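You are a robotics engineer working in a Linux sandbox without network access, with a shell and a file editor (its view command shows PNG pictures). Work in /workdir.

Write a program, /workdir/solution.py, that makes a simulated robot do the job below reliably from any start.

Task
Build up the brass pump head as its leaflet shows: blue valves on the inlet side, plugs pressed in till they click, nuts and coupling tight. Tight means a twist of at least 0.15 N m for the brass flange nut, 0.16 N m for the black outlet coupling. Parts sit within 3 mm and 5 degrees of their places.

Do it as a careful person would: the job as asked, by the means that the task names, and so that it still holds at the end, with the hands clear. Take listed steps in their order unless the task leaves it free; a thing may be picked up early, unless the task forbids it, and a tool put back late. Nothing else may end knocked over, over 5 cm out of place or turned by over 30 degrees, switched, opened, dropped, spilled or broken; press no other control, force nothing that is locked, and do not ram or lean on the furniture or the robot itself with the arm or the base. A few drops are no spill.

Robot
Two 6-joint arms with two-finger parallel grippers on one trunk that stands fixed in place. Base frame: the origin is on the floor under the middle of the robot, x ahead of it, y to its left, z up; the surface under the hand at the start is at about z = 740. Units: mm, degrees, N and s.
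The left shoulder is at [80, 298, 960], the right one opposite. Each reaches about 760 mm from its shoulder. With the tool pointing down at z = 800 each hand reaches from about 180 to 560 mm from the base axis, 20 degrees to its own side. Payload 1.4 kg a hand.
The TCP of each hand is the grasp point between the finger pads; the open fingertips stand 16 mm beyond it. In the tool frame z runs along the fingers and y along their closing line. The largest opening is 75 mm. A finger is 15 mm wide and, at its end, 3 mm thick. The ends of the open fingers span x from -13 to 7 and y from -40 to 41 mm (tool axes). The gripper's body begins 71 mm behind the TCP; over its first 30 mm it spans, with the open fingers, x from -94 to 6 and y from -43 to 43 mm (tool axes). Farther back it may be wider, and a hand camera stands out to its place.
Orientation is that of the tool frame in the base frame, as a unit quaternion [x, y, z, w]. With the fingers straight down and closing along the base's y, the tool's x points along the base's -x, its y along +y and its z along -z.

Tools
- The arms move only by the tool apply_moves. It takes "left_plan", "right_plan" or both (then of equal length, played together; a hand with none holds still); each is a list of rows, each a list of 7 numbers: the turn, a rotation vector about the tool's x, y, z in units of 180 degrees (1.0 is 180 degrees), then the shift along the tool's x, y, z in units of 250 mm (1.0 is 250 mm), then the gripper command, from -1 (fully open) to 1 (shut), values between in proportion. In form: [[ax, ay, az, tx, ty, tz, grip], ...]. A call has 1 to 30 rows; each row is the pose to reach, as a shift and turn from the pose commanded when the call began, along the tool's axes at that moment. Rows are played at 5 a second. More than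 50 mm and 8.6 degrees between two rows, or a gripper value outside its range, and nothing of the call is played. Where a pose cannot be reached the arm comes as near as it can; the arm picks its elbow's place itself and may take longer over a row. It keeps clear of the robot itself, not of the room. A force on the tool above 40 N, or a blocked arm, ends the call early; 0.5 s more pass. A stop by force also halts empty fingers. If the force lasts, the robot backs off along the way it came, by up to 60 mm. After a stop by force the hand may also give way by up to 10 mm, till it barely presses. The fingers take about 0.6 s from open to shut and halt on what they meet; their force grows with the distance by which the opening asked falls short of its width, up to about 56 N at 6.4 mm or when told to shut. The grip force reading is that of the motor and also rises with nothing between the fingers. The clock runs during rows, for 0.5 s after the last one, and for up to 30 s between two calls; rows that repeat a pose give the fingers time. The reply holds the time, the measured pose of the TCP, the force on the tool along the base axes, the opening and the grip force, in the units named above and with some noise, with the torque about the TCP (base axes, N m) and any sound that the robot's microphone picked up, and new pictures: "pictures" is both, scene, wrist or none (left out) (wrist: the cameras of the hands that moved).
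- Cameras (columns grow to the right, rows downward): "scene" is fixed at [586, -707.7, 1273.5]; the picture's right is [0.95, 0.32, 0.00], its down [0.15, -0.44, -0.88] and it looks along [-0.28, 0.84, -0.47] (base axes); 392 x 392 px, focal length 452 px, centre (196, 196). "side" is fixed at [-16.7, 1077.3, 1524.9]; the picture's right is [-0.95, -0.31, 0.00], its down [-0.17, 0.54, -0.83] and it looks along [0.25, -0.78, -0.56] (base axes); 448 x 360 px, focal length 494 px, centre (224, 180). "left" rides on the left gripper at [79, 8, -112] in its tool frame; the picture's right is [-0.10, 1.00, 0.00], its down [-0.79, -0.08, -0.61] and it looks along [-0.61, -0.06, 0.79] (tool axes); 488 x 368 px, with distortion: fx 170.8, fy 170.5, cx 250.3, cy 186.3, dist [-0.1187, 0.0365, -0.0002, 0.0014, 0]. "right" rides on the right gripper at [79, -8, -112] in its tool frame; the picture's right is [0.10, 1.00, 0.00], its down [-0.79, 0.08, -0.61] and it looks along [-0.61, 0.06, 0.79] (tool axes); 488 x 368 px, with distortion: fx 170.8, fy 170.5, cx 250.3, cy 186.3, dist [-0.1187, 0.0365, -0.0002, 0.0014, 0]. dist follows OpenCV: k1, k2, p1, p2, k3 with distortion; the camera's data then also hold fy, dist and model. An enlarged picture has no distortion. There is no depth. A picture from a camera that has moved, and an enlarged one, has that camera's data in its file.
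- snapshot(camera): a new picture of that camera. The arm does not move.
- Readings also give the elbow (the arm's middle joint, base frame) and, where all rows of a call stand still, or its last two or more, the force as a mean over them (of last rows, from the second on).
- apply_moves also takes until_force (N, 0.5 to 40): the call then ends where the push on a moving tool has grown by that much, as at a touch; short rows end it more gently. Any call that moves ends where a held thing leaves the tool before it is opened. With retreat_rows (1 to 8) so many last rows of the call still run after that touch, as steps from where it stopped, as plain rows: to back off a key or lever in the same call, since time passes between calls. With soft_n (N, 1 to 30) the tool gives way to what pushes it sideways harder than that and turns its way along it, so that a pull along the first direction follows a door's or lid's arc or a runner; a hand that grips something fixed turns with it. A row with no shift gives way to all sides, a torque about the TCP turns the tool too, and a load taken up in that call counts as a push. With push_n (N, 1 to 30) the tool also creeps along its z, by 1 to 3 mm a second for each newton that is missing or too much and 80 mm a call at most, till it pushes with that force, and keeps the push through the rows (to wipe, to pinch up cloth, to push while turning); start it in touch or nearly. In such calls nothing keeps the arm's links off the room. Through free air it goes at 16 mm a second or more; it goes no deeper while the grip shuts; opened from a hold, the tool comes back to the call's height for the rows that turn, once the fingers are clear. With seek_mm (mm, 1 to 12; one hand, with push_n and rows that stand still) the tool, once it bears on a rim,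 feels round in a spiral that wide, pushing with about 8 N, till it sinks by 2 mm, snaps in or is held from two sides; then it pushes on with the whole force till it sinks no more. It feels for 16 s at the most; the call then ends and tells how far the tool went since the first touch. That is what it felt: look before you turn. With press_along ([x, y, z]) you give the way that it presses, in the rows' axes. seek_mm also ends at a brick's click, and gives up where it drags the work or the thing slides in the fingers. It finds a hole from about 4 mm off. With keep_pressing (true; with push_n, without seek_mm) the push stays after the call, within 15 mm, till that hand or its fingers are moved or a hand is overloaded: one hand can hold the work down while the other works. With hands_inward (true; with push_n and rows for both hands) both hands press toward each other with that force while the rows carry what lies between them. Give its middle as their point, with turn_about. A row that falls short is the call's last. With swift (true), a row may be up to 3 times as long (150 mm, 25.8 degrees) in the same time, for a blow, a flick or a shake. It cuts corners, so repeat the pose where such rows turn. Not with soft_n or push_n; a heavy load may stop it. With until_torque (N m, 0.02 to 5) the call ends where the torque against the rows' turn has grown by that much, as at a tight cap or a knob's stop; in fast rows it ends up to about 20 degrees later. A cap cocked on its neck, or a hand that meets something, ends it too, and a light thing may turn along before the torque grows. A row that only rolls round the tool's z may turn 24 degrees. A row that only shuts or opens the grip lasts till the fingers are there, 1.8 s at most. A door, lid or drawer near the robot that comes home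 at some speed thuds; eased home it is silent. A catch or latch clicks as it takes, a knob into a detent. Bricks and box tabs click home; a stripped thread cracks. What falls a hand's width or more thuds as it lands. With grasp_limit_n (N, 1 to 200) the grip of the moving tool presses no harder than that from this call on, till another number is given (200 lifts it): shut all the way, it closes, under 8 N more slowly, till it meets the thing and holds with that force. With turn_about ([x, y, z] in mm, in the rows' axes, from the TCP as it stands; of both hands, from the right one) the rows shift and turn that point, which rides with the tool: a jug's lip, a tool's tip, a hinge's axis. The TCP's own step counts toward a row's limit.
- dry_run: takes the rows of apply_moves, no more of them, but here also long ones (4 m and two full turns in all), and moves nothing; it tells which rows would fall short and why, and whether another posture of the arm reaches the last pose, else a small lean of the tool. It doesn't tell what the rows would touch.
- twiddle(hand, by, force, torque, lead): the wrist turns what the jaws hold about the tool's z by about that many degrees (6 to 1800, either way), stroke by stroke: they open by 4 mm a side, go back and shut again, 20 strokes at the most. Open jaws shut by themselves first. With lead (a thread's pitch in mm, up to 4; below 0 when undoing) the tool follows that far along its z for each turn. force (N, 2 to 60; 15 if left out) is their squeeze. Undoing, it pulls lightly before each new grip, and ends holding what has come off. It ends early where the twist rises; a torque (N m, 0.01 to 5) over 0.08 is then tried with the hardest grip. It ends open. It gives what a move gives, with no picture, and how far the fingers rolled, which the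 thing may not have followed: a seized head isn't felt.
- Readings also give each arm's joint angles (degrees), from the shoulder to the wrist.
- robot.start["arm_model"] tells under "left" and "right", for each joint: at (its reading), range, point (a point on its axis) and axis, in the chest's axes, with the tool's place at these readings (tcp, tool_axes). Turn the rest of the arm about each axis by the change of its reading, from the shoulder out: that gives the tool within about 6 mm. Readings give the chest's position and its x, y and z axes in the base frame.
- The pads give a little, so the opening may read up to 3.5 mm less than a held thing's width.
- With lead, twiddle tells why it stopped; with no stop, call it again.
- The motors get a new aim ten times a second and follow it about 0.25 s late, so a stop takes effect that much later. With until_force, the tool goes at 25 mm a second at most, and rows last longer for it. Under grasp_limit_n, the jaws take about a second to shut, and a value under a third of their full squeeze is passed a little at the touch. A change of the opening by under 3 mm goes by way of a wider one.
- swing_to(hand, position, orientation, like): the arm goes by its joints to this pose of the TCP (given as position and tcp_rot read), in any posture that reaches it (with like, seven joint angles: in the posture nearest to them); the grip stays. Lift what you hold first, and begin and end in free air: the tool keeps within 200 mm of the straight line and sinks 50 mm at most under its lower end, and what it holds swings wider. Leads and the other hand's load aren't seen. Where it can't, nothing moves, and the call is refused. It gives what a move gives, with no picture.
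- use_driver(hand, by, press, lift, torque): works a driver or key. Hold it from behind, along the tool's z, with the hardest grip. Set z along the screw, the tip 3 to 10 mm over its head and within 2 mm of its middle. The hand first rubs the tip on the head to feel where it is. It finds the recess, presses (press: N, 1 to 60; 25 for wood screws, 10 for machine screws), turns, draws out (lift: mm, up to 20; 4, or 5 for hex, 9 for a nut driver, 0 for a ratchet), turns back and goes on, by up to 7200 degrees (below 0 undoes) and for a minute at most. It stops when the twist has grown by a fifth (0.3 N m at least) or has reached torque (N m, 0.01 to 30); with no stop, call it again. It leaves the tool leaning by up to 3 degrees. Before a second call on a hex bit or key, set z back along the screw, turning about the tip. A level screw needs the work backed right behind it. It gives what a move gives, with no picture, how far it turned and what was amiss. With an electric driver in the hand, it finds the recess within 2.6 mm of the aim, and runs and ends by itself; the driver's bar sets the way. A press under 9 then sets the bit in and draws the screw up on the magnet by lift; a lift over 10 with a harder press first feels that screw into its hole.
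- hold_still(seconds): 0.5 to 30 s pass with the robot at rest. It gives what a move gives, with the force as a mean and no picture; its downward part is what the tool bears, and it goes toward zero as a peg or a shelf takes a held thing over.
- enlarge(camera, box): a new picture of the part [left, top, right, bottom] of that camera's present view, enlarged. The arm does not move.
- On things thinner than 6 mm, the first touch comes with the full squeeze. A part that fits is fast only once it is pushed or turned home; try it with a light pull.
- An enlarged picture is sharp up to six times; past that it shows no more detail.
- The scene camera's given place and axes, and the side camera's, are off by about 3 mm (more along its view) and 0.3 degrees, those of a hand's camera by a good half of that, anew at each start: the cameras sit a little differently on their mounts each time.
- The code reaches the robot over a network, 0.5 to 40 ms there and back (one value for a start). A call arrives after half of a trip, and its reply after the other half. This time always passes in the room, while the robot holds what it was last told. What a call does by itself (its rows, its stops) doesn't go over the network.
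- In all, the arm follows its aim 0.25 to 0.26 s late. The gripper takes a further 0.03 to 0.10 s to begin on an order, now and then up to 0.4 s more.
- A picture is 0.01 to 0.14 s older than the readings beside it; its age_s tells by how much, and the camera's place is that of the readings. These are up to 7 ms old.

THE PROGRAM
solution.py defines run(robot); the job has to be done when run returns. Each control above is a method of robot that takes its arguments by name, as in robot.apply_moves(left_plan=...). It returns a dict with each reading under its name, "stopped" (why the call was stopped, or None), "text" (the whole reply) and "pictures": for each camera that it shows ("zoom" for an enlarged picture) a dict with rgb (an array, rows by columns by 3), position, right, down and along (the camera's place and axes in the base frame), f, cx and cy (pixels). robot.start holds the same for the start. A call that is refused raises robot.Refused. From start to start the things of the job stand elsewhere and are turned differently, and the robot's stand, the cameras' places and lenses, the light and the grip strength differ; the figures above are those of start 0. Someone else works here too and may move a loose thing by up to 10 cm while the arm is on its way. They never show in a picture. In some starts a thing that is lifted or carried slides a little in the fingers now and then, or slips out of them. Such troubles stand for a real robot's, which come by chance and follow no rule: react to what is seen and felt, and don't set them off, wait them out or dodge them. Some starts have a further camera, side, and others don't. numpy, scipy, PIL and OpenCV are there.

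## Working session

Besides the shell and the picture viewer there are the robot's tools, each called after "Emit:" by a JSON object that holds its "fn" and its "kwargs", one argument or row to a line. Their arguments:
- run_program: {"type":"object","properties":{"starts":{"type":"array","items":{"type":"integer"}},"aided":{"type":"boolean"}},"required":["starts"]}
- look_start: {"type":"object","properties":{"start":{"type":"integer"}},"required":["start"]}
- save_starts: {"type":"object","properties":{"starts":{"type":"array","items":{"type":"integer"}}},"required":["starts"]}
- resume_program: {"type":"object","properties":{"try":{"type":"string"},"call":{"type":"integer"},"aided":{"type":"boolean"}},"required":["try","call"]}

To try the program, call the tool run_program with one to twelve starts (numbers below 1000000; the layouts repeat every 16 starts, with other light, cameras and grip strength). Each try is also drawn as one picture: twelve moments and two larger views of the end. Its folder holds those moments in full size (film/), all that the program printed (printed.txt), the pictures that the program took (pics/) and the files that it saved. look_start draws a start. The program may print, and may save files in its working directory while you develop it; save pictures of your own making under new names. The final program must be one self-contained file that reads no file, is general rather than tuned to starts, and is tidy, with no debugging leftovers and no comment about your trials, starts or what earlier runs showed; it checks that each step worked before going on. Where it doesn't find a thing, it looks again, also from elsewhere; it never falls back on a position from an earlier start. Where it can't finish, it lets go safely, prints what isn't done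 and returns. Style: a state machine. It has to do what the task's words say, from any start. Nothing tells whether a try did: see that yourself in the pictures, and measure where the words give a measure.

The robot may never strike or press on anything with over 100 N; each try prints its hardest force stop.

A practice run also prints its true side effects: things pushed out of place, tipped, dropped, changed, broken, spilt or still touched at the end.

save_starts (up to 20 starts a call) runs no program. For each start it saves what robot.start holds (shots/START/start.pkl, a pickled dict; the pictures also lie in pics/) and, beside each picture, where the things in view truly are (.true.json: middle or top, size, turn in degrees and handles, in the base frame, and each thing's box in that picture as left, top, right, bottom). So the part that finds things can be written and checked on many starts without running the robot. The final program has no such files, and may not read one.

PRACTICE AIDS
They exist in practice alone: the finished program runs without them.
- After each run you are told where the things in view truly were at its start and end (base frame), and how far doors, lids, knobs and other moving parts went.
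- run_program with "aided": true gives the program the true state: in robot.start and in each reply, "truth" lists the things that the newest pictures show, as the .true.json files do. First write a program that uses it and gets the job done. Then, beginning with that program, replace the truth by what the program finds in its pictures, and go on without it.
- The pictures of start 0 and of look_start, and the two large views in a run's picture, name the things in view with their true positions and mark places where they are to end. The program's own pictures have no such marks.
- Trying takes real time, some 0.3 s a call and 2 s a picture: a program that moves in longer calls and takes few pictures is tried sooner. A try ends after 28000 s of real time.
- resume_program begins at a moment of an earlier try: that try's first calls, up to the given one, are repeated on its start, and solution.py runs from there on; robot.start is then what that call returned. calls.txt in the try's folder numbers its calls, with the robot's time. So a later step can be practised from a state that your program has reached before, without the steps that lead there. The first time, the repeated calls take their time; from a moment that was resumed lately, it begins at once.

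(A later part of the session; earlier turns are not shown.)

```bash
cd /workdir && cat src/f_parts.py src/g_bench.py src/i_skills.py
```

```text
# ----------------------------------------------------------------------------------------------
# The parts, the leaflet's steps, and telling one part from another
# ----------------------------------------------------------------------------------------------


@dataclass(eq=False)
class Kind:
    name: str
    shape: Shape
    stuffs: tuple    # what it mostly looks like
    width: float     # between the pads
    tip: float       # the fingertips stay this far above its base
    sides: int       # from how many directions it can be gripped
    rim: float       # height of its base over the mat where it meets the head,
    entered: float   # where it is safely in,
    seat: float      # and where it is home
    places: list
    twist: float = 0.0    # N m at which it is tight, if it is screwed on
    pitch: float = 0.0

    @property
    def widest(self):
        return np.ptp(self.shape.corners[:, 0])

    def load(self, held):
        """Balls round the part where the hand holds it."""
        radius = math.hypot(self.widest, self.shape.height) / 2
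        reach = Y * max(self.shape.corners[:, 1].max() - radius, 0)
        return ball_row(held @ (self.shape.middle - reach), held @ (self.shape.middle + reach),
                        1 + round(2 * reach[1] / radius), radius)


ROUND = 24
BLUE_VALVES = Kind("blue valve", BLUE_VALVE, (BLUE,), 14, 17, ROUND, 56, 43, 34, PORTS[:3])
RED_VALVES = Kind("red valve", RED_VALVE, (RED,), 14, 17, ROUND, 56, 43, 34, PORTS[3:])
PLUGS = Kind("plug", PLUG, (STEEL,), 28, 11, ROUND, 56, 52, 48, PORTS)
COVERS = Kind("cover", COVER, (STEEL, PLATE), 30, 0, 2, 88.5, 72, 68, [(-ROW_X, 0), (ROW_X, 0)])
NUTS = Kind("nut", NUT, (BRASS,), 19, 4.5, 6, 88.5, 84, 76, STUDS, 0.15, 1.25)
JETTERS = Kind("jetter", JETTER, (BRASS,), 16, 16, ROUND, 75.3, 66, 58, [OUTLET])
COUPLINGS = Kind("coupling", COUPLING, (STEEL,), 36, 12, ROUND, 75.3, 68, 61.5, [OUTLET], 0.16, 1.5)
KINDS = [BLUE_VALVES, RED_VALVES, PLUGS, COVERS, NUTS, JETTERS, COUPLINGS]    # in the leaflet's order


@dataclass(eq=False)
class Part:
    kind: Kind
    pose: Pose
    score: float = 1.0

    @property
    def middle(self):
        return self.pose @ self.kind.shape.middle

    @property
    def upright(self):
        return self.pose.up[2] > 0.95

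    @property
    def lying(self):
        return abs(self.pose.up[2]) < 0.5 and self.kind is not COVERS

    @property
    def heading(self):
        axis = self.pose.up if self.lying else self.pose.R[:, 0]
        return math.atan2(axis[1], axis[0])

    def doubt(self, shift, angle):
        """Covariance of a part at rest whose place is unsure by shift and whose heading by angle."""
        pivot = Pose(self.middle) @ spin(Z, self.heading)
        if self.kind is COVERS:
            return spread_about(self.pose, pivot, [shift, shift, 1.5], [0.7, 0.7 + self.pose.tilt / (4 * DEG), angle])
        if self.lying:
            return spread_about(self.pose, pivot, [shift, shift, 1], [10, 4, angle])
        return spread([shift, shift, 0.3], [0.1, 0.1, angle if self.kind is NUTS else 1])


def resting_parts(kind, point, heading):
    """The ways in which a part may rest at a point, each with a handicap for being less usual."""
    if kind is COVERS:
        for height, axis, tilt in ((16, X, 0), (4, X, 0), (12, Y, -30), (12, Y, 30), (13, X, -5), (13, X, 5)):
            place = Pose([*point[:2], MAT_Z + height]) @ spin(Z, heading) @ spin(axis, tilt * DEG)
            yield Part(kind, place @ Pose(-kind.shape.middle)), 0.02 * (tilt != 0)
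        return
    for yaw, tilt, handicap in [(0, 0, 0), (0, 180, 0.05)] + [(yaw, 90, 0.04) for yaw in range(0, 360, 60)]:
        pose = Pose(point) @ spin(Z, yaw * DEG) @ spin(Y, tilt * DEG) @ Pose(-kind.shape.middle)
        yield Part(kind, pose.shifted(Z * (MAT_Z - (pose @ kind.shape.corners)[:, 2].min()))), handicap


def match(view, part, shift, angle):
    """The part moved onto its picture and scored by colours and edges, and how unlikely that move is."""
    shape, prior, covariance = part.kind.shape, view.pose.inv @ part.pose, part.doubt(shift, angle)
    fit = fit_edges(view, shape, fit_colours(view, shape, prior, covariance, 5, 80)[0], prior, covariance)
    colours = colour_scores(view, fit.pose, np.zeros((1, 6)), *probes(view, shape, fit.pose))[0]
    move = prior.twist_to(fit.pose)
    return (Part(part.kind, view.pose @ fit.pose, (colours + fit.support) / 2 * (fit.count >= 40)),
            move @ np.linalg.solve(covariance, move))


def identify(view, point, heading, kinds):
    """The part that best explains what a picture shows at a point."""
    rated = []
    for kind in kinds:
        for guess, handicap in resting_parts(kind, point, heading):
            part, surprise = match(view, guess, 6, 5 if kind is COVERS else 25)
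            rated.append((part.score - handicap - 0.008 * surprise * (kind is COVERS), part))
    return max(rated, key=lambda pair: pair[0])[1]
# ----------------------------------------------------------------------------------------------
# The bench: the head as built so far, the loose parts, and a map of where the mat is clear
# ----------------------------------------------------------------------------------------------

CELL = 2.0
LIKELY = 0.56    # the score from which a part is believed in


def level_grid(xs, ys, z):
    return np.stack(np.meshgrid(xs, ys, z), -1)[:, :, 0]


GRID = level_grid(np.arange(-400, 400, CELL), np.arange(-500, 500, CELL), 0.0)


def morph(mask, operation, radius):
    disc = cv2.getStructuringElement(cv2.MORPH_ELLIPSE, (2 * round(radius / CELL) + 1,) * 2)
    return cv2.morphologyEx(mask.astype(np.uint8), operation, disc) > 0


def signed_distance(mask):
    outside, inside = (cv2.distanceTransform(m.astype(np.uint8), cv2.DIST_L2, 5) for m in (~mask, mask))
    return CELL * np.clip(outside - inside, -500, 500)


def find_head(robot, camera):
    """The head's pose from the brass that a camera sees; None if it doesn't show there."""
    lens = robot.snapshot(camera=camera)["pictures"][camera]
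    view = View(robot.enlarge(camera=camera, box=[0, 0, *lens["rgb"].shape[1::-1]])["pictures"]["zoom"])
    cells = level_grid(np.arange(200, 800, 4.0), np.arange(-500, 500, 4.0), MAT_Z + 40)
    row, column, shown = view.index(view.pixels(view.pose.inv @ cells))
    brass = cv2.GaussianBlur(view.stuff[row, column, BRASS] * shown, (0, 0), 12, borderType=cv2.BORDER_CONSTANT)
    for _ in range(3):
        peak = cells.reshape(-1, 3)[brass.argmax()]
        brass[norm(cells - peak, axis=2) < 120] = 0
        frame = picture_box(lens, camera_pose(lens).inv @ ball(peak, 190))
        if frame is None:
            continue
        view = View(robot.enlarge(camera=camera, box=frame)["pictures"]["zoom"])
        guesses = (Pose(peak - 40 * Z) @ spin(Z, yaw * DEG) for yaw in range(0, 360, 40))
        fit = max((fit_shape(view, HEAD, *view.expect(guess, spread([20, 20, 0.1], [0.05, 0.05, 15])))
                   for guess in guesses), key=lambda f: f.support)
        if fit.support > 0.62:
            head = view.pose @ fit.pose
            return Pose([*head.p[:2], MAT_Z]) @ spin(Z, head.yaw)
    return None


class Bench:
    def __init__(self, head):
        self.head, self.built, self.parts, self.failed_grips = head, HEAD, [], []
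        self.clear = (head @ GRID)[..., 0] < STAND_FRONT + 20
        self.to_low = self.to_tall = signed_distance(np.zeros_like(self.clear))

    def seat(self, kind, place):
        return self.head @ Pose([*place, kind.seat])

    def build_in(self, kind, place):
        self.built = Shape(self.built.solids + [s.moved(np.r_[place, kind.seat]) for s in kind.shape.solids])

    def things(self, but=None):
        return [(STAND, Pose()), (self.built, self.head)] + [(p.kind.shape, p.pose) for p in self.parts if p is not but]

    def sight(self, arm, view):
        """Calibrates the arm on the head as its picture shows it; tells whether that worked."""
        if view is None:
            return False
        fit = fit_shape(view, self.built, *view.expect(self.head, spread(0.05, 0.02)))
        if fit.support < 0.52 or fit.count < 150:
            return False
        arm.learn(view, fit, self.head)
        return True

    def close_view(self, arm, point, radius):
        """An enlarged picture round a point, without what the robot's own stand hides."""
        view = arm.look(ball(point, radius), 60)
        if view is not None:
            ahead = [(x, point[1] + y, 857) for x in (STAND_FRONT - 60, STAND_FRONT) for y in range(-200, 201, 20)]
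            ahead = view.pose.inv @ np.array(ahead)
            ahead = ahead[unit(ahead)[:, 2] > 0.2]
            if len(ahead) > 2:
                view.hide(ahead, 0.0)
        return view

    def inspect(self, arm, point, heading, kinds):
        """Looks closely at a point and notes the part that lies there, if any."""
        view = self.close_view(arm, point, 115 if COVERS in kinds else 42)
        part = view and identify(view, point, heading, kinds)
        if not part or part.score < LIKELY:
            return None
        self.parts = [other for other in self.parts if norm(other.middle - part.middle) > 16] + [part]
        return part

    def _covered(self, view, things):
        """The cells that these things hide in a picture."""
        mask, eye = np.zeros(GRID.shape[:2], np.uint8), self.head.inv @ view.pose.p
        for shape, pose in things:
            for solid in shape.solids:
                corners = self.head.inv @ pose @ solid.corners
                if corners[:, 2].max() < eye[2] - 10:
                    cells = (eye + (corners - eye) * eye[2] / (eye[2] - corners[:, 2:]) - GRID[0, 0]) / CELL
                    cv2.fillConvexPoly(mask, cv2.convexHull(np.rint(cells[:, :2]).astype(np.int32)), 1)
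        return morph(mask, cv2.MORPH_DILATE, 4)

    def _gone(self, view, part):
        points, stuff = probes(view, part.kind.shape, view.pose.inv @ part.pose, 200)
        row, column, shown = view.index(view.pixels(view.pose.inv @ part.pose @ points[(stuff != MAT) & (stuff != ANY)]))
        return (view.stuff[row, column, MAT] * shown).sum() > 0.6 * len(shown)

    def scan(self, arm, centre, radius):
        """Brings the parts and the map up to date round a point."""
        view = self.close_view(arm, centre, radius)
        if view is None:
            return
        self.parts = [p for p in self.parts if norm(p.middle - centre) > radius or not self._gone(view, p)]
        cells = self.head @ GRID
        row, column, shown = view.index(view.pixels(view.pose.inv @ cells))
        stuff = view.stuff[row, column]
        mat = shown & (stuff[..., MAT] > 0.5)
        odd = shown & ~mat & ~self._covered(view, self.things())
        odd &= ~morph(morph(odd, cv2.MORPH_ERODE, 35), cv2.MORPH_DILATE, 39) & (stuff[..., WOOD] < 0.5)
        count, labels = cv2.connectedComponents(morph(odd, cv2.MORPH_OPEN, 4).astype(np.uint8))
        for blob in (labels == k for k in range(1, count)):
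            middle, size, angle = cv2.minAreaRect(cells[blob][:, :2].astype(np.float32))
            point = view.on_level(view.pixels(view.pose.inv @ np.r_[middle, MAT_Z]), MAT_Z + 11)
            look = stuff[blob].mean(0)
            kinds = [k for k in KINDS if (k is COVERS) == (max(size) > 110) and look[list(k.stuffs)].sum() > 0.15]
            if kinds and blob.sum() > 24 and norm(point - centre) < radius:
                self.inspect(arm, point, (angle + 90 * (size[0] > size[1])) * DEG, kinds)
        self.clear &= ~morph(shown & (stuff[..., WOOD] > 0.5), cv2.MORPH_OPEN, 2)
        self.clear |= mat | self._covered(view, self.things()[1:])
        self._chart()

    def _chart(self):
        """Whatever isn't clear is taken for low clutter, or for a tall, sloping thing where it is wide."""
        tall = morph(morph(~self.clear, cv2.MORPH_OPEN, 35), cv2.MORPH_DILATE, 16) & ~self.clear
        self.to_tall = signed_distance(morph(tall, cv2.MORPH_CLOSE, 25))
        self.to_low = signed_distance(morph(~self.clear, cv2.MORPH_OPEN, 2))

    def clutter(self, points):
        """How far the low and the tall clutter are from points, seen from above."""
        at = np.rint((self.head.inv @ points - GRID[0, 0])[..., 1::-1] / CELL).astype(int)
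        at = tuple(np.moveaxis(np.clip(at, 0, np.array(GRID.shape[:2]) - 1), -1, 0))
        return self.to_low[at], self.to_tall[at]

    def gaps(self, centres, radii, but=None):
        """How far each ball of a stack of clouds is from known things, from clutter and from the mat."""
        known = np.min([shape.gaps(pose.inv @ centres, radii) for shape, pose in self.things(but)], 0)
        height = centres[..., 2] - MAT_Z
        low, tall = self.clutter(centres)
        clutter = np.minimum(np.maximum(low, height - 14), np.maximum(0.85 * tall + 0.53 * height, height - 170))
        return known, np.minimum(clutter - radii, FAR), height - radii

    def free_spots(self, radius):
        """Points of the mat with nothing within this radius."""
        spots = (self.head @ GRID[::12, ::12]).reshape(-1, 3)
        low, tall = self.clutter(spots)
        known = self.gaps(spots[:, None], np.array([radius]))[0][:, 0]
        return spots[(low > radius) & (tall > radius + 30) & (known > 0) & (spots[:, 0] > STAND_FRONT + 90)]
# ----------------------------------------------------------------------------------------------
# Fine work with soft, sticky joints
# ----------------------------------------------------------------------------------------------


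def landing_error(arm, held, goal, span):
    """By how much a held part would miss its goal if the shoulder alone lowered it.

    Gives the miss in x, in y and by its heading at the distance span, and how it changes with each joint.
    """
    part = arm.tool @ held
    jacobian = arm.chain.jacobian(arm.q, held.p)
    sinking = np.eye(3) - np.outer(jacobian[:3, SHOULDER], Z) / jacobian[2, SHOULDER]
    return (np.r_[(sinking @ (part.p - goal.p))[:2], span * wrap(part.yaw - goal.yaw, math.pi)],
            np.r_[(sinking @ jacobian[:3])[:2], span * jacobian[5:]])


def trim(arm, held, goal, span, tolerance):
    """Steers a held part over its goal with the wrist.

    A joint that has come to rest jumps when it is nudged, so each one backs off and comes up anew.
    """
    joints = np.array([PITCH, SIDE, ROLL] if span else [PITCH, SIDE])
    lead = np.where(abs(arm.aim - arm.q - BALANCE) > 0.45 * arm.friction, arm.aim - arm.q, BALANCE + 0.8 * arm.friction)
    for _ in range(5):
        miss, change = landing_error(arm, held, goal, span)
        note("  trim", miss, np.degrees(arm.aim - arm.q))
        if norm(miss) < tolerance:
            return
        step = np.zeros(6)
        step[joints] = -np.linalg.lstsq(change[:, joints], miss, rcond=None)[0]
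        moved = abs(step) * norm(change, axis=0) > 0.5 * tolerance
        aim = np.where(moved, arm.q + step + lead, arm.eased)
        back = moved * (2 * (lead - BALANCE) + np.sign(lead - BALANCE) * (abs(step) + 1.0 * DEG))
        arm.play(aim - np.outer([1, 1, 0.3, 0.15, 0, 0], back))
        lead = np.where(moved, arm.aim - arm.q, lead)


def sink(arm, point, depth):
    """Lowers a point of the tool by the shoulder alone, or raises it, while friction holds the rest."""
    start = arm.eased
    start[SHOULDER] = arm.q[SHOULDER] + BALANCE[SHOULDER] + math.copysign(arm.friction[SHOULDER], depth)
    end = start.copy()
    end[SHOULDER] -= depth / arm.chain.jacobian(arm.q, point)[2, SHOULDER]
    arm.play(start + np.outer([0, 0.3, 0.6, 0.85, 1, 1], end - start))


def press(arm, point, most):
    """Presses down ever harder with a point of the tool, till something clicks or the force is reached."""
    for force in range(4, most + 1, 3):
        if not arm.clicked:
            arm.play(np.linspace(arm.aim, arm.bearing_down(arm.q, point, force), 4)[1:])
            note("  press", force, (arm.tool @ point)[2] - MAT_Z, arm.heard)
    arm.play(np.linspace(arm.aim, arm.eased, 4)[1:])


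def turned_about(tool, pivot, angle):
    """The tool turned clockwise about the upright through pivot."""
    return Pose(pivot) @ spin(Z, -angle) @ Pose(-pivot) @ tool


def stroke(arm, pivot, angle, pitch):
    """Screws on what the fingers hold by an angle, bearing down lightly; tells whether it resisted."""
    angles = np.linspace(0, angle, max(math.ceil(angle / (7.5 * DEG)), 1) + 1)
    tools = turned_about(arm.tool, pivot, angles).shifted(np.outer(-angles * pitch / (2 * math.pi), Z))
    path, point = arm.calibration.joints(tools), arm.tool.inv @ pivot
    ways = np.clip(np.gradient(path, axis=0) / (0.15 * DEG), -1, 1) * (np.arange(6) != SHOULDER)
    aims = [arm.bearing_down(q, point, 1.5) for q in path] + arm.chain.friction(path) * ways
    return any(arm.play(part, until_torque=0.1) or arm.torque[2] > 0.27
               for part in np.array_split(aims, math.ceil(len(aims) / 14)))


def wrench(arm, pivot, torque):
    """Twists ever harder on what the fingers hold; tells whether it came to bear this torque."""
    for lead in np.r_[3, 3.5, 4, 4, 4.5, 4.5, 5, 5] * DEG:
        arm.play([arm.calibration.joints(turned_about(arm.tool, pivot, lead)) + BALANCE] * 3)
        note("  wrench", lead / DEG, arm.width, arm.torque, np.degrees(arm.aim - arm.q), arm.q[ROLL] / DEG, arm.heard)
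        if not 0.2 < arm.torque[2] < torque:
            break
    return arm.torque[2] >= torque
```

```bash
cd /workdir && cat src/h_plan.py; cat exp/x7.py; cat tools/hook.py
```

```text
# ----------------------------------------------------------------------------------------------
# Planning: poses of the tool are tried by the hundred, and rated for reach and room
# ----------------------------------------------------------------------------------------------

PAD = Pose((0, 0, TIP - 5))    # the point between the fingertips that is put on a part
HOVER = 45.0
LEANS = np.array([-36, -24, -12, 0, 10, 20, 30, 40, 50]) * DEG
LIFT = np.array([0, -1, 0, 1, 0, 0])


def tool_turn(heading, lean, side=0.0):
    """The fingers point down, but for a lean towards the heading and one across it."""
    return spin(Z, heading) @ spin(X, side + 0 * lean) @ spin(Y, math.pi - lean)


def dip(lean):
    """How far the fingertips reach below the pad's point."""
    return 7 * abs(np.sin(lean)) + 5 * np.cos(lean)


def upright_grip(kind, heading, lean):
    """The tool's pose on an upright part, counted from the middle of its base."""
    return Pose((kind.tip + dip(lean)) * Z) @ tool_turn(heading, lean) @ PAD.inv


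def grips(part):
    """Poses in which the tool can take a part, with a cost for each."""
    kind = part.kind
    if kind is COVERS:
        heading, lean, side, along = combinations(part.heading + np.array([-90, 90]) * DEG, LEANS[1:],
                                                  np.arange(-20, 21, 5) * DEG, (-65, -25, 0, 25, 65))
        turned, pads = tool_turn(heading, lean, side), part.pose @ (kind.shape.middle + np.outer(along, Y))
        askew = np.arcsin(abs(turned.R[:, :, 1] @ part.pose.up))
        short = np.maximum(MAT_Z + 1 + dip(lean) + 22 * abs(np.sin(side)) - pads[:, 2], 0)
        bite = dip(lean) + 4 - short - 15 * np.sin(askew)
        cost = abs(lean) + 8 * askew + (along / 25) ** 2 + np.maximum(6 - bite, 0)
        return Pose(pads + np.outer(short, Z)) @ turned @ PAD.inv, np.where(bite > 2, cost, np.inf)
    sides = 2 if part.lying else kind.sides
    heading, lean = combinations(part.heading * (sides != ROUND) + np.arange(sides) * 2 * math.pi / sides, LEANS)
    if part.lying:
        point = part.pose @ (Z * min(kind.tip + 7, kind.shape.height - 4))
        height = np.maximum(point[2], MAT_Z + 2 + dip(lean))
    else:
        point = part.middle
        height = point[2] - kind.shape.middle[2] + dip(lean) + (kind.tip if part.upright else max(3, kind.shape.height - 17))
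    return Pose(point * (X + Y) + np.outer(height, Z)) @ tool_turn(heading, lean) @ PAD.inv, abs(lean)


def way_off(tools):
    """How fingers leave what is between them: along their pads, upwards, and outwards near the stand."""
    way = Z + np.multiply.outer(np.clip((STAND_FRONT + 50 - tools.p[..., 0]) / 55, 0, 1), X)
    return way - tools.R[..., 1] * (way * tools.R[..., 1]).sum(-1, keepdims=True)


def posture_cost(q):
    """Grows towards the ends of the joints' ranges, and above all as the arm comes straight."""
    cost = (2 * np.exp(-slack(q).clip(0) / (6 * DEG)) + 3 * np.exp((35 * DEG - q[..., ELBOW]) / (12 * DEG))
            + q[..., SIDE] ** 2)
    return np.where((slack(q) > 2.5 * DEG) & (q[..., ELBOW] > 33 * DEG), cost, np.inf)


def rate(bench, arm, tools, opening, rises, but=None, way=Z):
    """The cost of each pose in a stack, also when it is raised along way; inf where it can't be had."""
    q = np.array([arm.calibration.joints(tools.shifted(rise * way)) for rise in rises])
    cost = posture_cost(q).max(0)
    for level in q:
        k = np.flatnonzero(np.isfinite(cost))
        if len(k):
            centres, radii = arm_balls(arm, level[k], opening)
            known, clutter, mat = bench.gaps(centres, radii, but)
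            nearest = np.minimum(np.minimum(known, clutter).clip(-5), np.where(radii > 4, mat, FAR).clip(0))
            cost[k] += (np.sqrt(radii) * np.exp(-nearest / (2 + radii / 8))).sum(1) / 3
            cost[k[(np.minimum(known, mat) < 0.3 + radii / 8).any(1) | ~allowed(arm, level[k], opening)]] = np.inf
    return cost


def best_landing(bench, arm, kind, tools, rise, extra=0.0):
    """Of these poses for letting go of a part, the best and its cost."""
    cost = rate(bench, arm, tools, kind.width + 10, (0, rise / 2, rise)) + extra
    cost += 0.2 * abs(arm.calibration.joints(tools)[:, ROLL]) + 0.5 * (math.pi - tools.tilt)
    return tools[cost.argmin()], cost.min()


def best_seating(bench, arm, kind, held, place):
    """The tool's best pose with a held part at its seat, and the cost."""
    sides = 2 if kind is COVERS else ROUND
    tools = bench.seat(kind, place) @ spin(Z, np.arange(sides) * 2 * math.pi / sides) @ held.inv
    deepest = kind.seat if kind is PLUGS else kind.entered
    tool, cost = best_landing(bench, arm, kind, tools.shifted((deepest - kind.seat) * Z), kind.rim - deepest + 35)
    return tool.shifted((kind.seat - deepest) * Z), cost


def best_set_down(bench, arm, kind, held):
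    """The tool's best pose for standing a held part on the mat, or else for laying it there, and the cost."""
    spots = bench.free_spots(kind.shape.radius + (10 if kind is COVERS else 25))
    if not len(spots):
        return None, math.inf
    handy = abs(norm((spots - arm.chain.foot)[:, :2], axis=1) - 330) + 0.5 * norm(spots - bench.head.p, axis=1)
    spot, heading, tilt, off = combinations(np.argsort(handy)[:12:2], np.arange(0, 360, 30) * DEG,
                                            np.array([0] if kind is COVERS else [0, -90, 90]) * DEG,
                                            np.array([0] if kind is COVERS else [0, -7, 7]) * DEG)
    turned = tool_turn(heading, math.atan2(-held.up[0], -held.up[2]) + tilt + off)
    fingertips = np.concatenate(gripper_pieces(kind.width)[:2]) + 2 * Z
    lowest = (turned @ np.r_[held @ kind.shape.corners, fingertips])[..., 2].min(1)
    tools = turned.shifted(spots[spot] - (turned @ held @ kind.shape.middle) * (X + Y) - np.outer(lowest, Z))
    top_outwards = ((turned @ held).up * unit(spots[spot] - arm.chain.foot)).sum(1)
    return best_landing(bench, arm, kind, tools, HOVER, 20 * abs(off) + (tilt != 0) * (40 + 3 * top_outwards))


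@dataclass
class Plan:
    arm: Arm
    part: Part
    tool: Pose
    opening: float
    cost: float

    @property
    def hover(self):
        return self.tool.shifted(HOVER * way_off(self.tool))


def plan_pick(bench, arms, part, onward, spurned):
    """The best way to take a part, or None.

    onward(arm, held) is the cost of what follows; poses like the spurned ones are avoided.
    """
    opening, plans = max(part.kind.width, part.kind.widest - 4) + 13, []
    tools, own_cost = grips(part)
    for tool in spurned:
        own_cost = own_cost + 5 * (norm(tools.twist_to(tool) * np.repeat([1, 1 / DEG], 3), axis=1) < 18)
    for arm in arms:
        cost = own_cost + rate(bench, arm, tools, opening, (0, 15, HOVER), part, way_off(tools))
        cost += 0.5 * np.sqrt(abs(arm.calibration.joints(tools.shifted(HOVER * Z)) - arm.q).max(1))
        tried = set()
        for k in np.argsort(cost)[:np.isfinite(cost).sum()]:
            held = tools[k].inv @ part.pose
            hold = tuple(np.round(held.up, 1))
            if hold not in tried and len(tried) < 12 and all(cost[k] < plan.cost for plan in plans):
                tried.add(hold)
                plans.append(Plan(arm, part, tools[k], opening, cost[k] + onward(arm, held)))
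    return cheapest(plans)


def cheapest(plans):
    return min((plan for plan in plans if math.isfinite(plan.cost)), key=lambda plan: plan.cost, default=None)


def plan_rake(bench, arms, part):
    """How the shut fingers can reach under the robot's stand and behind a part, to draw it out; or None."""
    outward = wrap(part.heading, math.pi) if part.kind is COVERS else 0.0
    hand, side, lean, along, behind = combinations((-1, 1), np.array([30, 38, 45, 52]) * DEG, LEANS[2:6],
                                                   (-72, 72) if part.kind is COVERS else (0,), (10, 15, 20, 26))
    points = part.pose @ (part.kind.shape.middle + np.outer(along, Y))
    tips = points - np.outer(part.kind.widest / 2 + behind, ring(1, outward)[0])
    tips[:, 2] = MAT_Z + np.where(points[:, 2] - 15 * part.pose.tilt > MAT_Z + 10, 8, 4)
    tools = Pose(tips) @ tool_turn(outward + hand * math.pi / 2, lean, hand * side) @ Pose(-TIP * Z)
    own_cost = abs(lean) + side + np.where(points[:, 0] < STAND_FRONT + 55, -points[:, 0] / 10, np.inf)
    plans = []
    for arm in arms:
        cost = own_cost + rate(bench, arm, tools, 0, (0, 15, HOVER), way=way_off(tools))
        cost += rate(bench, arm, tools, 0, (25, 50), part, X)
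        plans.append(Plan(arm, part, tools[cost.argmin()], 0, cost.min()))
    return cheapest(plans)


@dataclass
class Strokes:
    """How a part is screwed on: with this lean, from the first heading clockwise to the last."""
    arm: Arm
    kind: Kind
    lean: float
    first: float
    last: float
    cost: float

    def heading(self, tool):
        middle = (self.first + self.last) / 2
        return middle + wrap(math.atan2(-tool.R[0, 1], tool.R[1, 1]) - middle)

    def start(self, part):
        """The heading near the first at which the pads meet the part's flats."""
        return self.first + 8 * DEG - (self.first + 8 * DEG - part.yaw) % (2 * math.pi / self.kind.sides)

    def tool(self, part, heading):
        return upright_grip(self.kind, heading, self.lean).shifted(part.p + 0.5 * Z)


def plan_strokes(bench, arms, kind, place):
    """The best strokes on a part at its place, or None."""
    base, plans = bench.seat(kind, place).p, []
    for arm in arms:
        headings = math.atan2(*(base - arm.chain.foot)[1::-1]) + np.arange(130, -131, -5) * DEG
        for lean in LEANS[LEANS >= 0]:
            tools = upright_grip(kind, headings, lean).shifted(base)
            cost = rate(bench, arm, tools, kind.widest + 9, (0, kind.entered - kind.seat, 30))
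            for length in (6, 12, 18, 24, 36) if kind.sides == ROUND else (12, 24, 36):
                spans = np.lib.stride_tricks.sliding_window_view(cost, length + 1).mean(1)
                k = spans.argmin()
                plans.append(Strokes(arm, kind, lean, headings[k], headings[k + length],
                                     spans[k] + 2 * lean + 40 / length + 0.3 * arm.resting))
    return cheapest(plans)


def lookout(bench, arm, point):
    """The cost and the posture of looking down on a point of the mat from well above all things."""
    heading, lean, out = combinations(np.arange(-90, 91, 15) * DEG, np.arange(-10, 51, 10) * DEG, (0, 40, 80))
    outward = math.atan2(*(point - arm.chain.foot)[1::-1])
    tools = (Pose(point + np.outer(out, X)) @ tool_turn(outward + heading, lean)
             @ Pose(np.outer(-215 / np.cos(lean), Z) - 20 * X))
    behind = point - 35 * X
    cost = (rate(bench, arm, tools, OPEN, (0,)) / 4 + abs(lean) + 0.2 * abs(heading) + out / 100
            + 2 * np.isfinite(STAND.cast(behind, unit(tools @ arm.mount.p - behind))[0]))
    return cost.min() + norm(point - arm.chain.foot) / 2000, arm.calibration.joints(tools[cost.argmin()])


def travel(bench, arm, goal, load=NO_LOAD):
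    """Goes to a posture over the lowest arch that keeps clear."""
    share = np.linspace(0, 1, 41)[:, None]
    direct = arm.q + (goal - arm.q) * share ** 2 * (3 - 2 * share)
    best, least = None, -6.0
    for lift in np.array([0, 3, 6, 10, 15, 20, 27, 35, 45]) * DEG:
        path = np.clip(direct + lift * LIFT * np.sin(math.pi * share).clip(0) ** 0.7, LOWEST + 2 * DEG, HIGHEST - 2 * DEG)
        gaps = np.min(bench.gaps(*arm_balls(arm, path, max(arm.width, arm.opening), load)), 0)
        spare = (gaps - np.minimum(np.minimum(gaps[0] + 80 * share, gaps[-1] + 80 - 80 * share) - 4, 16)).min()
        if spare > least:
            best, least = path, spare
        if spare >= 0:
            break
    if best is None:
        raise Mishap(f"the {arm.side} arm finds no clear way")
    arm.follow(best, rest=1)
CAP=520
COVERS.seat=56
def _init(j,robot,_old=Job.__init__):
    _old(j,robot)
    j.steps=[s for s in j.steps if s.kind in (COVERS,JETTERS,COUPLINGS)]
Job.__init__=_init
def _choose(j,_old=Job.choose):
    if j.steps: return _old(j)
    j.steps=[Step(COUPLINGS,OUTLET,j.bench.seat(COUPLINGS,OUTLET))]; arm=j.arm; S=j.plan; pv=j.seat.p
    arm.opening=52; t=S.tool(j.step.pose,S.first-20*DEG); j.arm.follow(arm.calibration.joints(S.tool(j.step.pose.shifted(35*Z),np.linspace(S.heading(arm.tool),S.first-20*DEG,12)))); arm.glide(t,.15,rest=1); arm.grip(0); t0=arm.tool
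    for a in list(-np.arange(1,7,.5))+list(range(-4,24,2))+[27,30,34,38]:
        arm.play([arm.calibration.joints(turned_about(t0,pv,a*DEG))+BALANCE]*2); note('TW',a,(S.heading(t0)-S.heading(arm.tool))/DEG,arm.width,arm.torque,arm.heard)
        if 'crack' in arm.heard: break
    arm.play([arm.q+BALANCE]); j.steps=[]; return State.FINISH
Job.choose=_choose
# ---- development hook (not in the final program)
import pickle, time, traceback, base64, zlib
np.set_printoptions(precision=2, suppress=True, linewidth=200)
LOG=[]; FITS=[]; NOTES=[]; SNAPS={}; STATE=dict(t=0)
def note(*a):
    NOTES.append(f"[{len(LOG)} {STATE['t']:.0f}s] "+' '.join(f'{x:.2f}' if isinstance(x,(float,np.floating)) else ' '.join(str(x).split()).replace('[ ','[').replace(' ]',']') if isinstance(x,np.ndarray) else str(x) for x in a))
def twdeg(t): return np.r_[t[:3],np.degrees(t[3:])]
def peek(robot,c,r=45,cam='scene'):
    lens=robot.start['pictures'].get(cam); b=lens and picture_box(lens,camera_pose(lens).inv@ball(c,r))
    return b and robot.enlarge(camera=cam,box=b)['pictures']['zoom']
class Rec:
    def __init__(s, robot):
        s.r=robot; s.start=robot.start; s.Refused=robot.Refused
        if RESUME:
            pics={c:dict(p,rgb=np.zeros(p['rgb'],np.uint8)) for c,p in RESUME['start']['pictures'].items()}
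            s.start={**RESUME['start'],**{k:v for k,v in robot.start.items() if k!='arm_model'},'pictures':pics}
    def __getattr__(s, name):
        def f(**kw):
            t0=time.time()
            try: rep=getattr(s.r,name)(**kw)
            except s.Refused as e: note('   >> refused',name,e); raise
            d={k:v for k,v in rep.items() if k!='pictures'}; STATE['t']=rep.get('t',STATE['t'])
            d['pictures']={c:{a:b for a,b in p.items() if a!='rgb'} for c,p in rep.get('pictures',{}).items()}
            LOG.append(dict(n=len(LOG)+1,name=name,kw=kw,rep=d,dt=time.time()-t0))
            extra=[l for l in rep['text'].split('\n') if not l.startswith(('t:','left_','right_','chest','left joints allow','right joints allow'))]
            if extra and name not in('enlarge','snapshot','dry_run'): note('   >>',name,' | '.join(extra))
            return rep
        return f
_View_init=View.__init__
def _vi(s,*a,**k): _View_init(s,*a,**k); s.n=len(LOG); LOG[-1]['cam']=(s.pose.p,s.pose.R,s.doubt)
View.__init__=_vi
_fit_edges=fit_edges
def fit_edges(view,shape,start,prior,covariance,*a,**k):
    f=_fit_edges(view,shape,start,prior,covariance,*a,**k)
    name=next((n for n,v in globals().items() if v is shape),'HEAD')
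    old=[i for i in range(max(0,len(FITS)-8),len(FITS)) if FITS[i]['n']==view.n and FITS[i]['name']==name]
    if old and FITS[old[0]]['support']>=f.support: return f
    if old: FITS.pop(old[0])
    FITS.append(dict(n=view.n,name=name,pix=visible_edges(view,shape,f.pose)[1].astype(np.float32),support=f.support,count=f.count,pose=(f.pose.p,f.pose.R),prior=(prior.p,prior.R),cov=covariance,cam=(view.pose.p,view.pose.R),hidden=cv2.imencode('.png',view.hidden)[1]))
    return f
def _wrap(owner,name,after):
    old=getattr(owner,name) if owner else globals()[name]
    def new(*a,**k): r=old(*a,**k); after(r,*a); return r
    setattr(owner,name,new) if owner else globals().__setitem__(name,new)
_wrap(None,'identify',lambda p,v,pt,h,ks:note('  identify',p.kind.name,p.score,p.middle.round(1),'tilt',round(p.pose.tilt/DEG),'heading',round(p.heading/DEG)) if p.score>.45 and (STATE.get('state')!='survey' or p.score<.66 and p.score>.5 or p.pose.tilt>.03 and p.score>.5) else 0)
_wrap(None,'plan_pick',lambda p,*a:note('  plan',*((p.arm.side,p.cost,np.degrees(p.arm.calibration.joints(p.tool)).round(),'lean',round(180-p.tool.tilt/DEG)) if p else (None,))))
_wrap(None,'plan_rake',lambda p,*a:note('  rakeplan',*((p.arm.side,p.cost,np.degrees(p.arm.calibration.joints(p.tool)).round(),p.tool@(TIP*Z),p.tool.up) if p else (None,))))
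_learn=Arm.learn
def _l(s,v,f,pl):
    t=s.tool; _learn(s,v,f,pl)
    if norm(s.tool.p-t.p)>1.2 and STATE.get('state')!='survey' or f.support<.6: note('  sight',f.support,f.count,s.tool.p-t.p)
Arm.learn=_l
def _snap(j):
    b=j.bench
    SNAPS[len(LOG)]=dict(head=(b.head.p,b.head.R),parts=[(KINDS.index(p.kind),p.pose.p,p.pose.R,p.score) for p in b.parts],clear=np.packbits(b.clear),steps=[(KINDS.index(s.kind),s.place) for s in j.steps],arm=j.arms.index(j.arm),
        arms=[dict(q=a.q,aim=a.aim,opening=a.opening,width=a.width,state=a.calibration.state.copy(),cov=a.calibration.covariance.copy(),seen=a.calibration.seen_at) for a in j.arms],state=STATE['state'])
def _restore(j):
    S=RESUME; b=j.bench=Bench(Pose(*S['head'])); b.parts=[Part(KINDS[k],Pose(p,R),s) for k,p,R,s in S['parts']]
    b.clear=np.unpackbits(S['clear']).reshape(b.clear.shape)>0; b._chart(); left=[(KINDS[k],p) for k,p in S['steps']]
    for st in j.steps:
        if (st.kind,st.place) not in left: b.build_in(st.kind,st.place)
    j.steps=[Step(*s) for s in left]; j.arm=j.arms[S['arm']]
    for a,d in zip(j.arms,S['arms']):
        a.q,a.aim,a.opening,a.width=d['q'],d['aim'],d['opening'],d['width']; c=a.calibration; c.state,c.covariance,c.seen_at=d['state'],d['cov'],d['seen']
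    return State[S['state'].upper()]
def _state(name):
    old=getattr(Job,name)
    def new(j):
        if name=='find_head' and RESUME: return _restore(j)
        STATE['state']=name; STATE['job']=j
        if name in('choose','grasp','rake','recover') and j.bench: _snap(j)
        if STATE['t']>globals().get('CAP',2600) and name!='finish': note('TIME CAP'); return State.FINISH
        if name not in('screw','regrip','align','insert','release','check'): note(name.upper(),*((j.kind.name,j.step.place) if name=='choose' and j.steps else ()))
        try: r=old(j)
        except (Mishap,j.robot.Refused) as e: note('MISHAP',e); raise
        if name=='survey': note('  parts',[sum(p.kind is k for p in j.bench.parts) for k in KINDS],j.bench.head.p)
        return r
    setattr(Job,name,new)
for _s in State: _state(_s.name.lower())
_run=run
def run(robot):
    robot=Rec(robot); t0=time.time(); c0=time.process_time()
    try: _run(robot)
    except BaseException: print(traceback.format_exc()[-1200:]); note(traceback.format_exc())
    finally:
        st={k:v for k,v in robot.start.items() if k!='pictures'}; st['pictures']={c:dict(p,rgb=np.shape(p['rgb'])) for c,p in robot.start['pictures'].items()}
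        pickle.dump((st,LOG,FITS),open('log.pkl','wb')); pickle.dump((st,SNAPS),open('snaps.pkl','wb')); open('notes.txt','w').write('\n'.join(NOTES)+'\n')
        print(f"calls {len(LOG)} sim {STATE['t']:.0f} real {time.time()-t0:.0f} cpu {time.process_time()-c0:.0f}")
```

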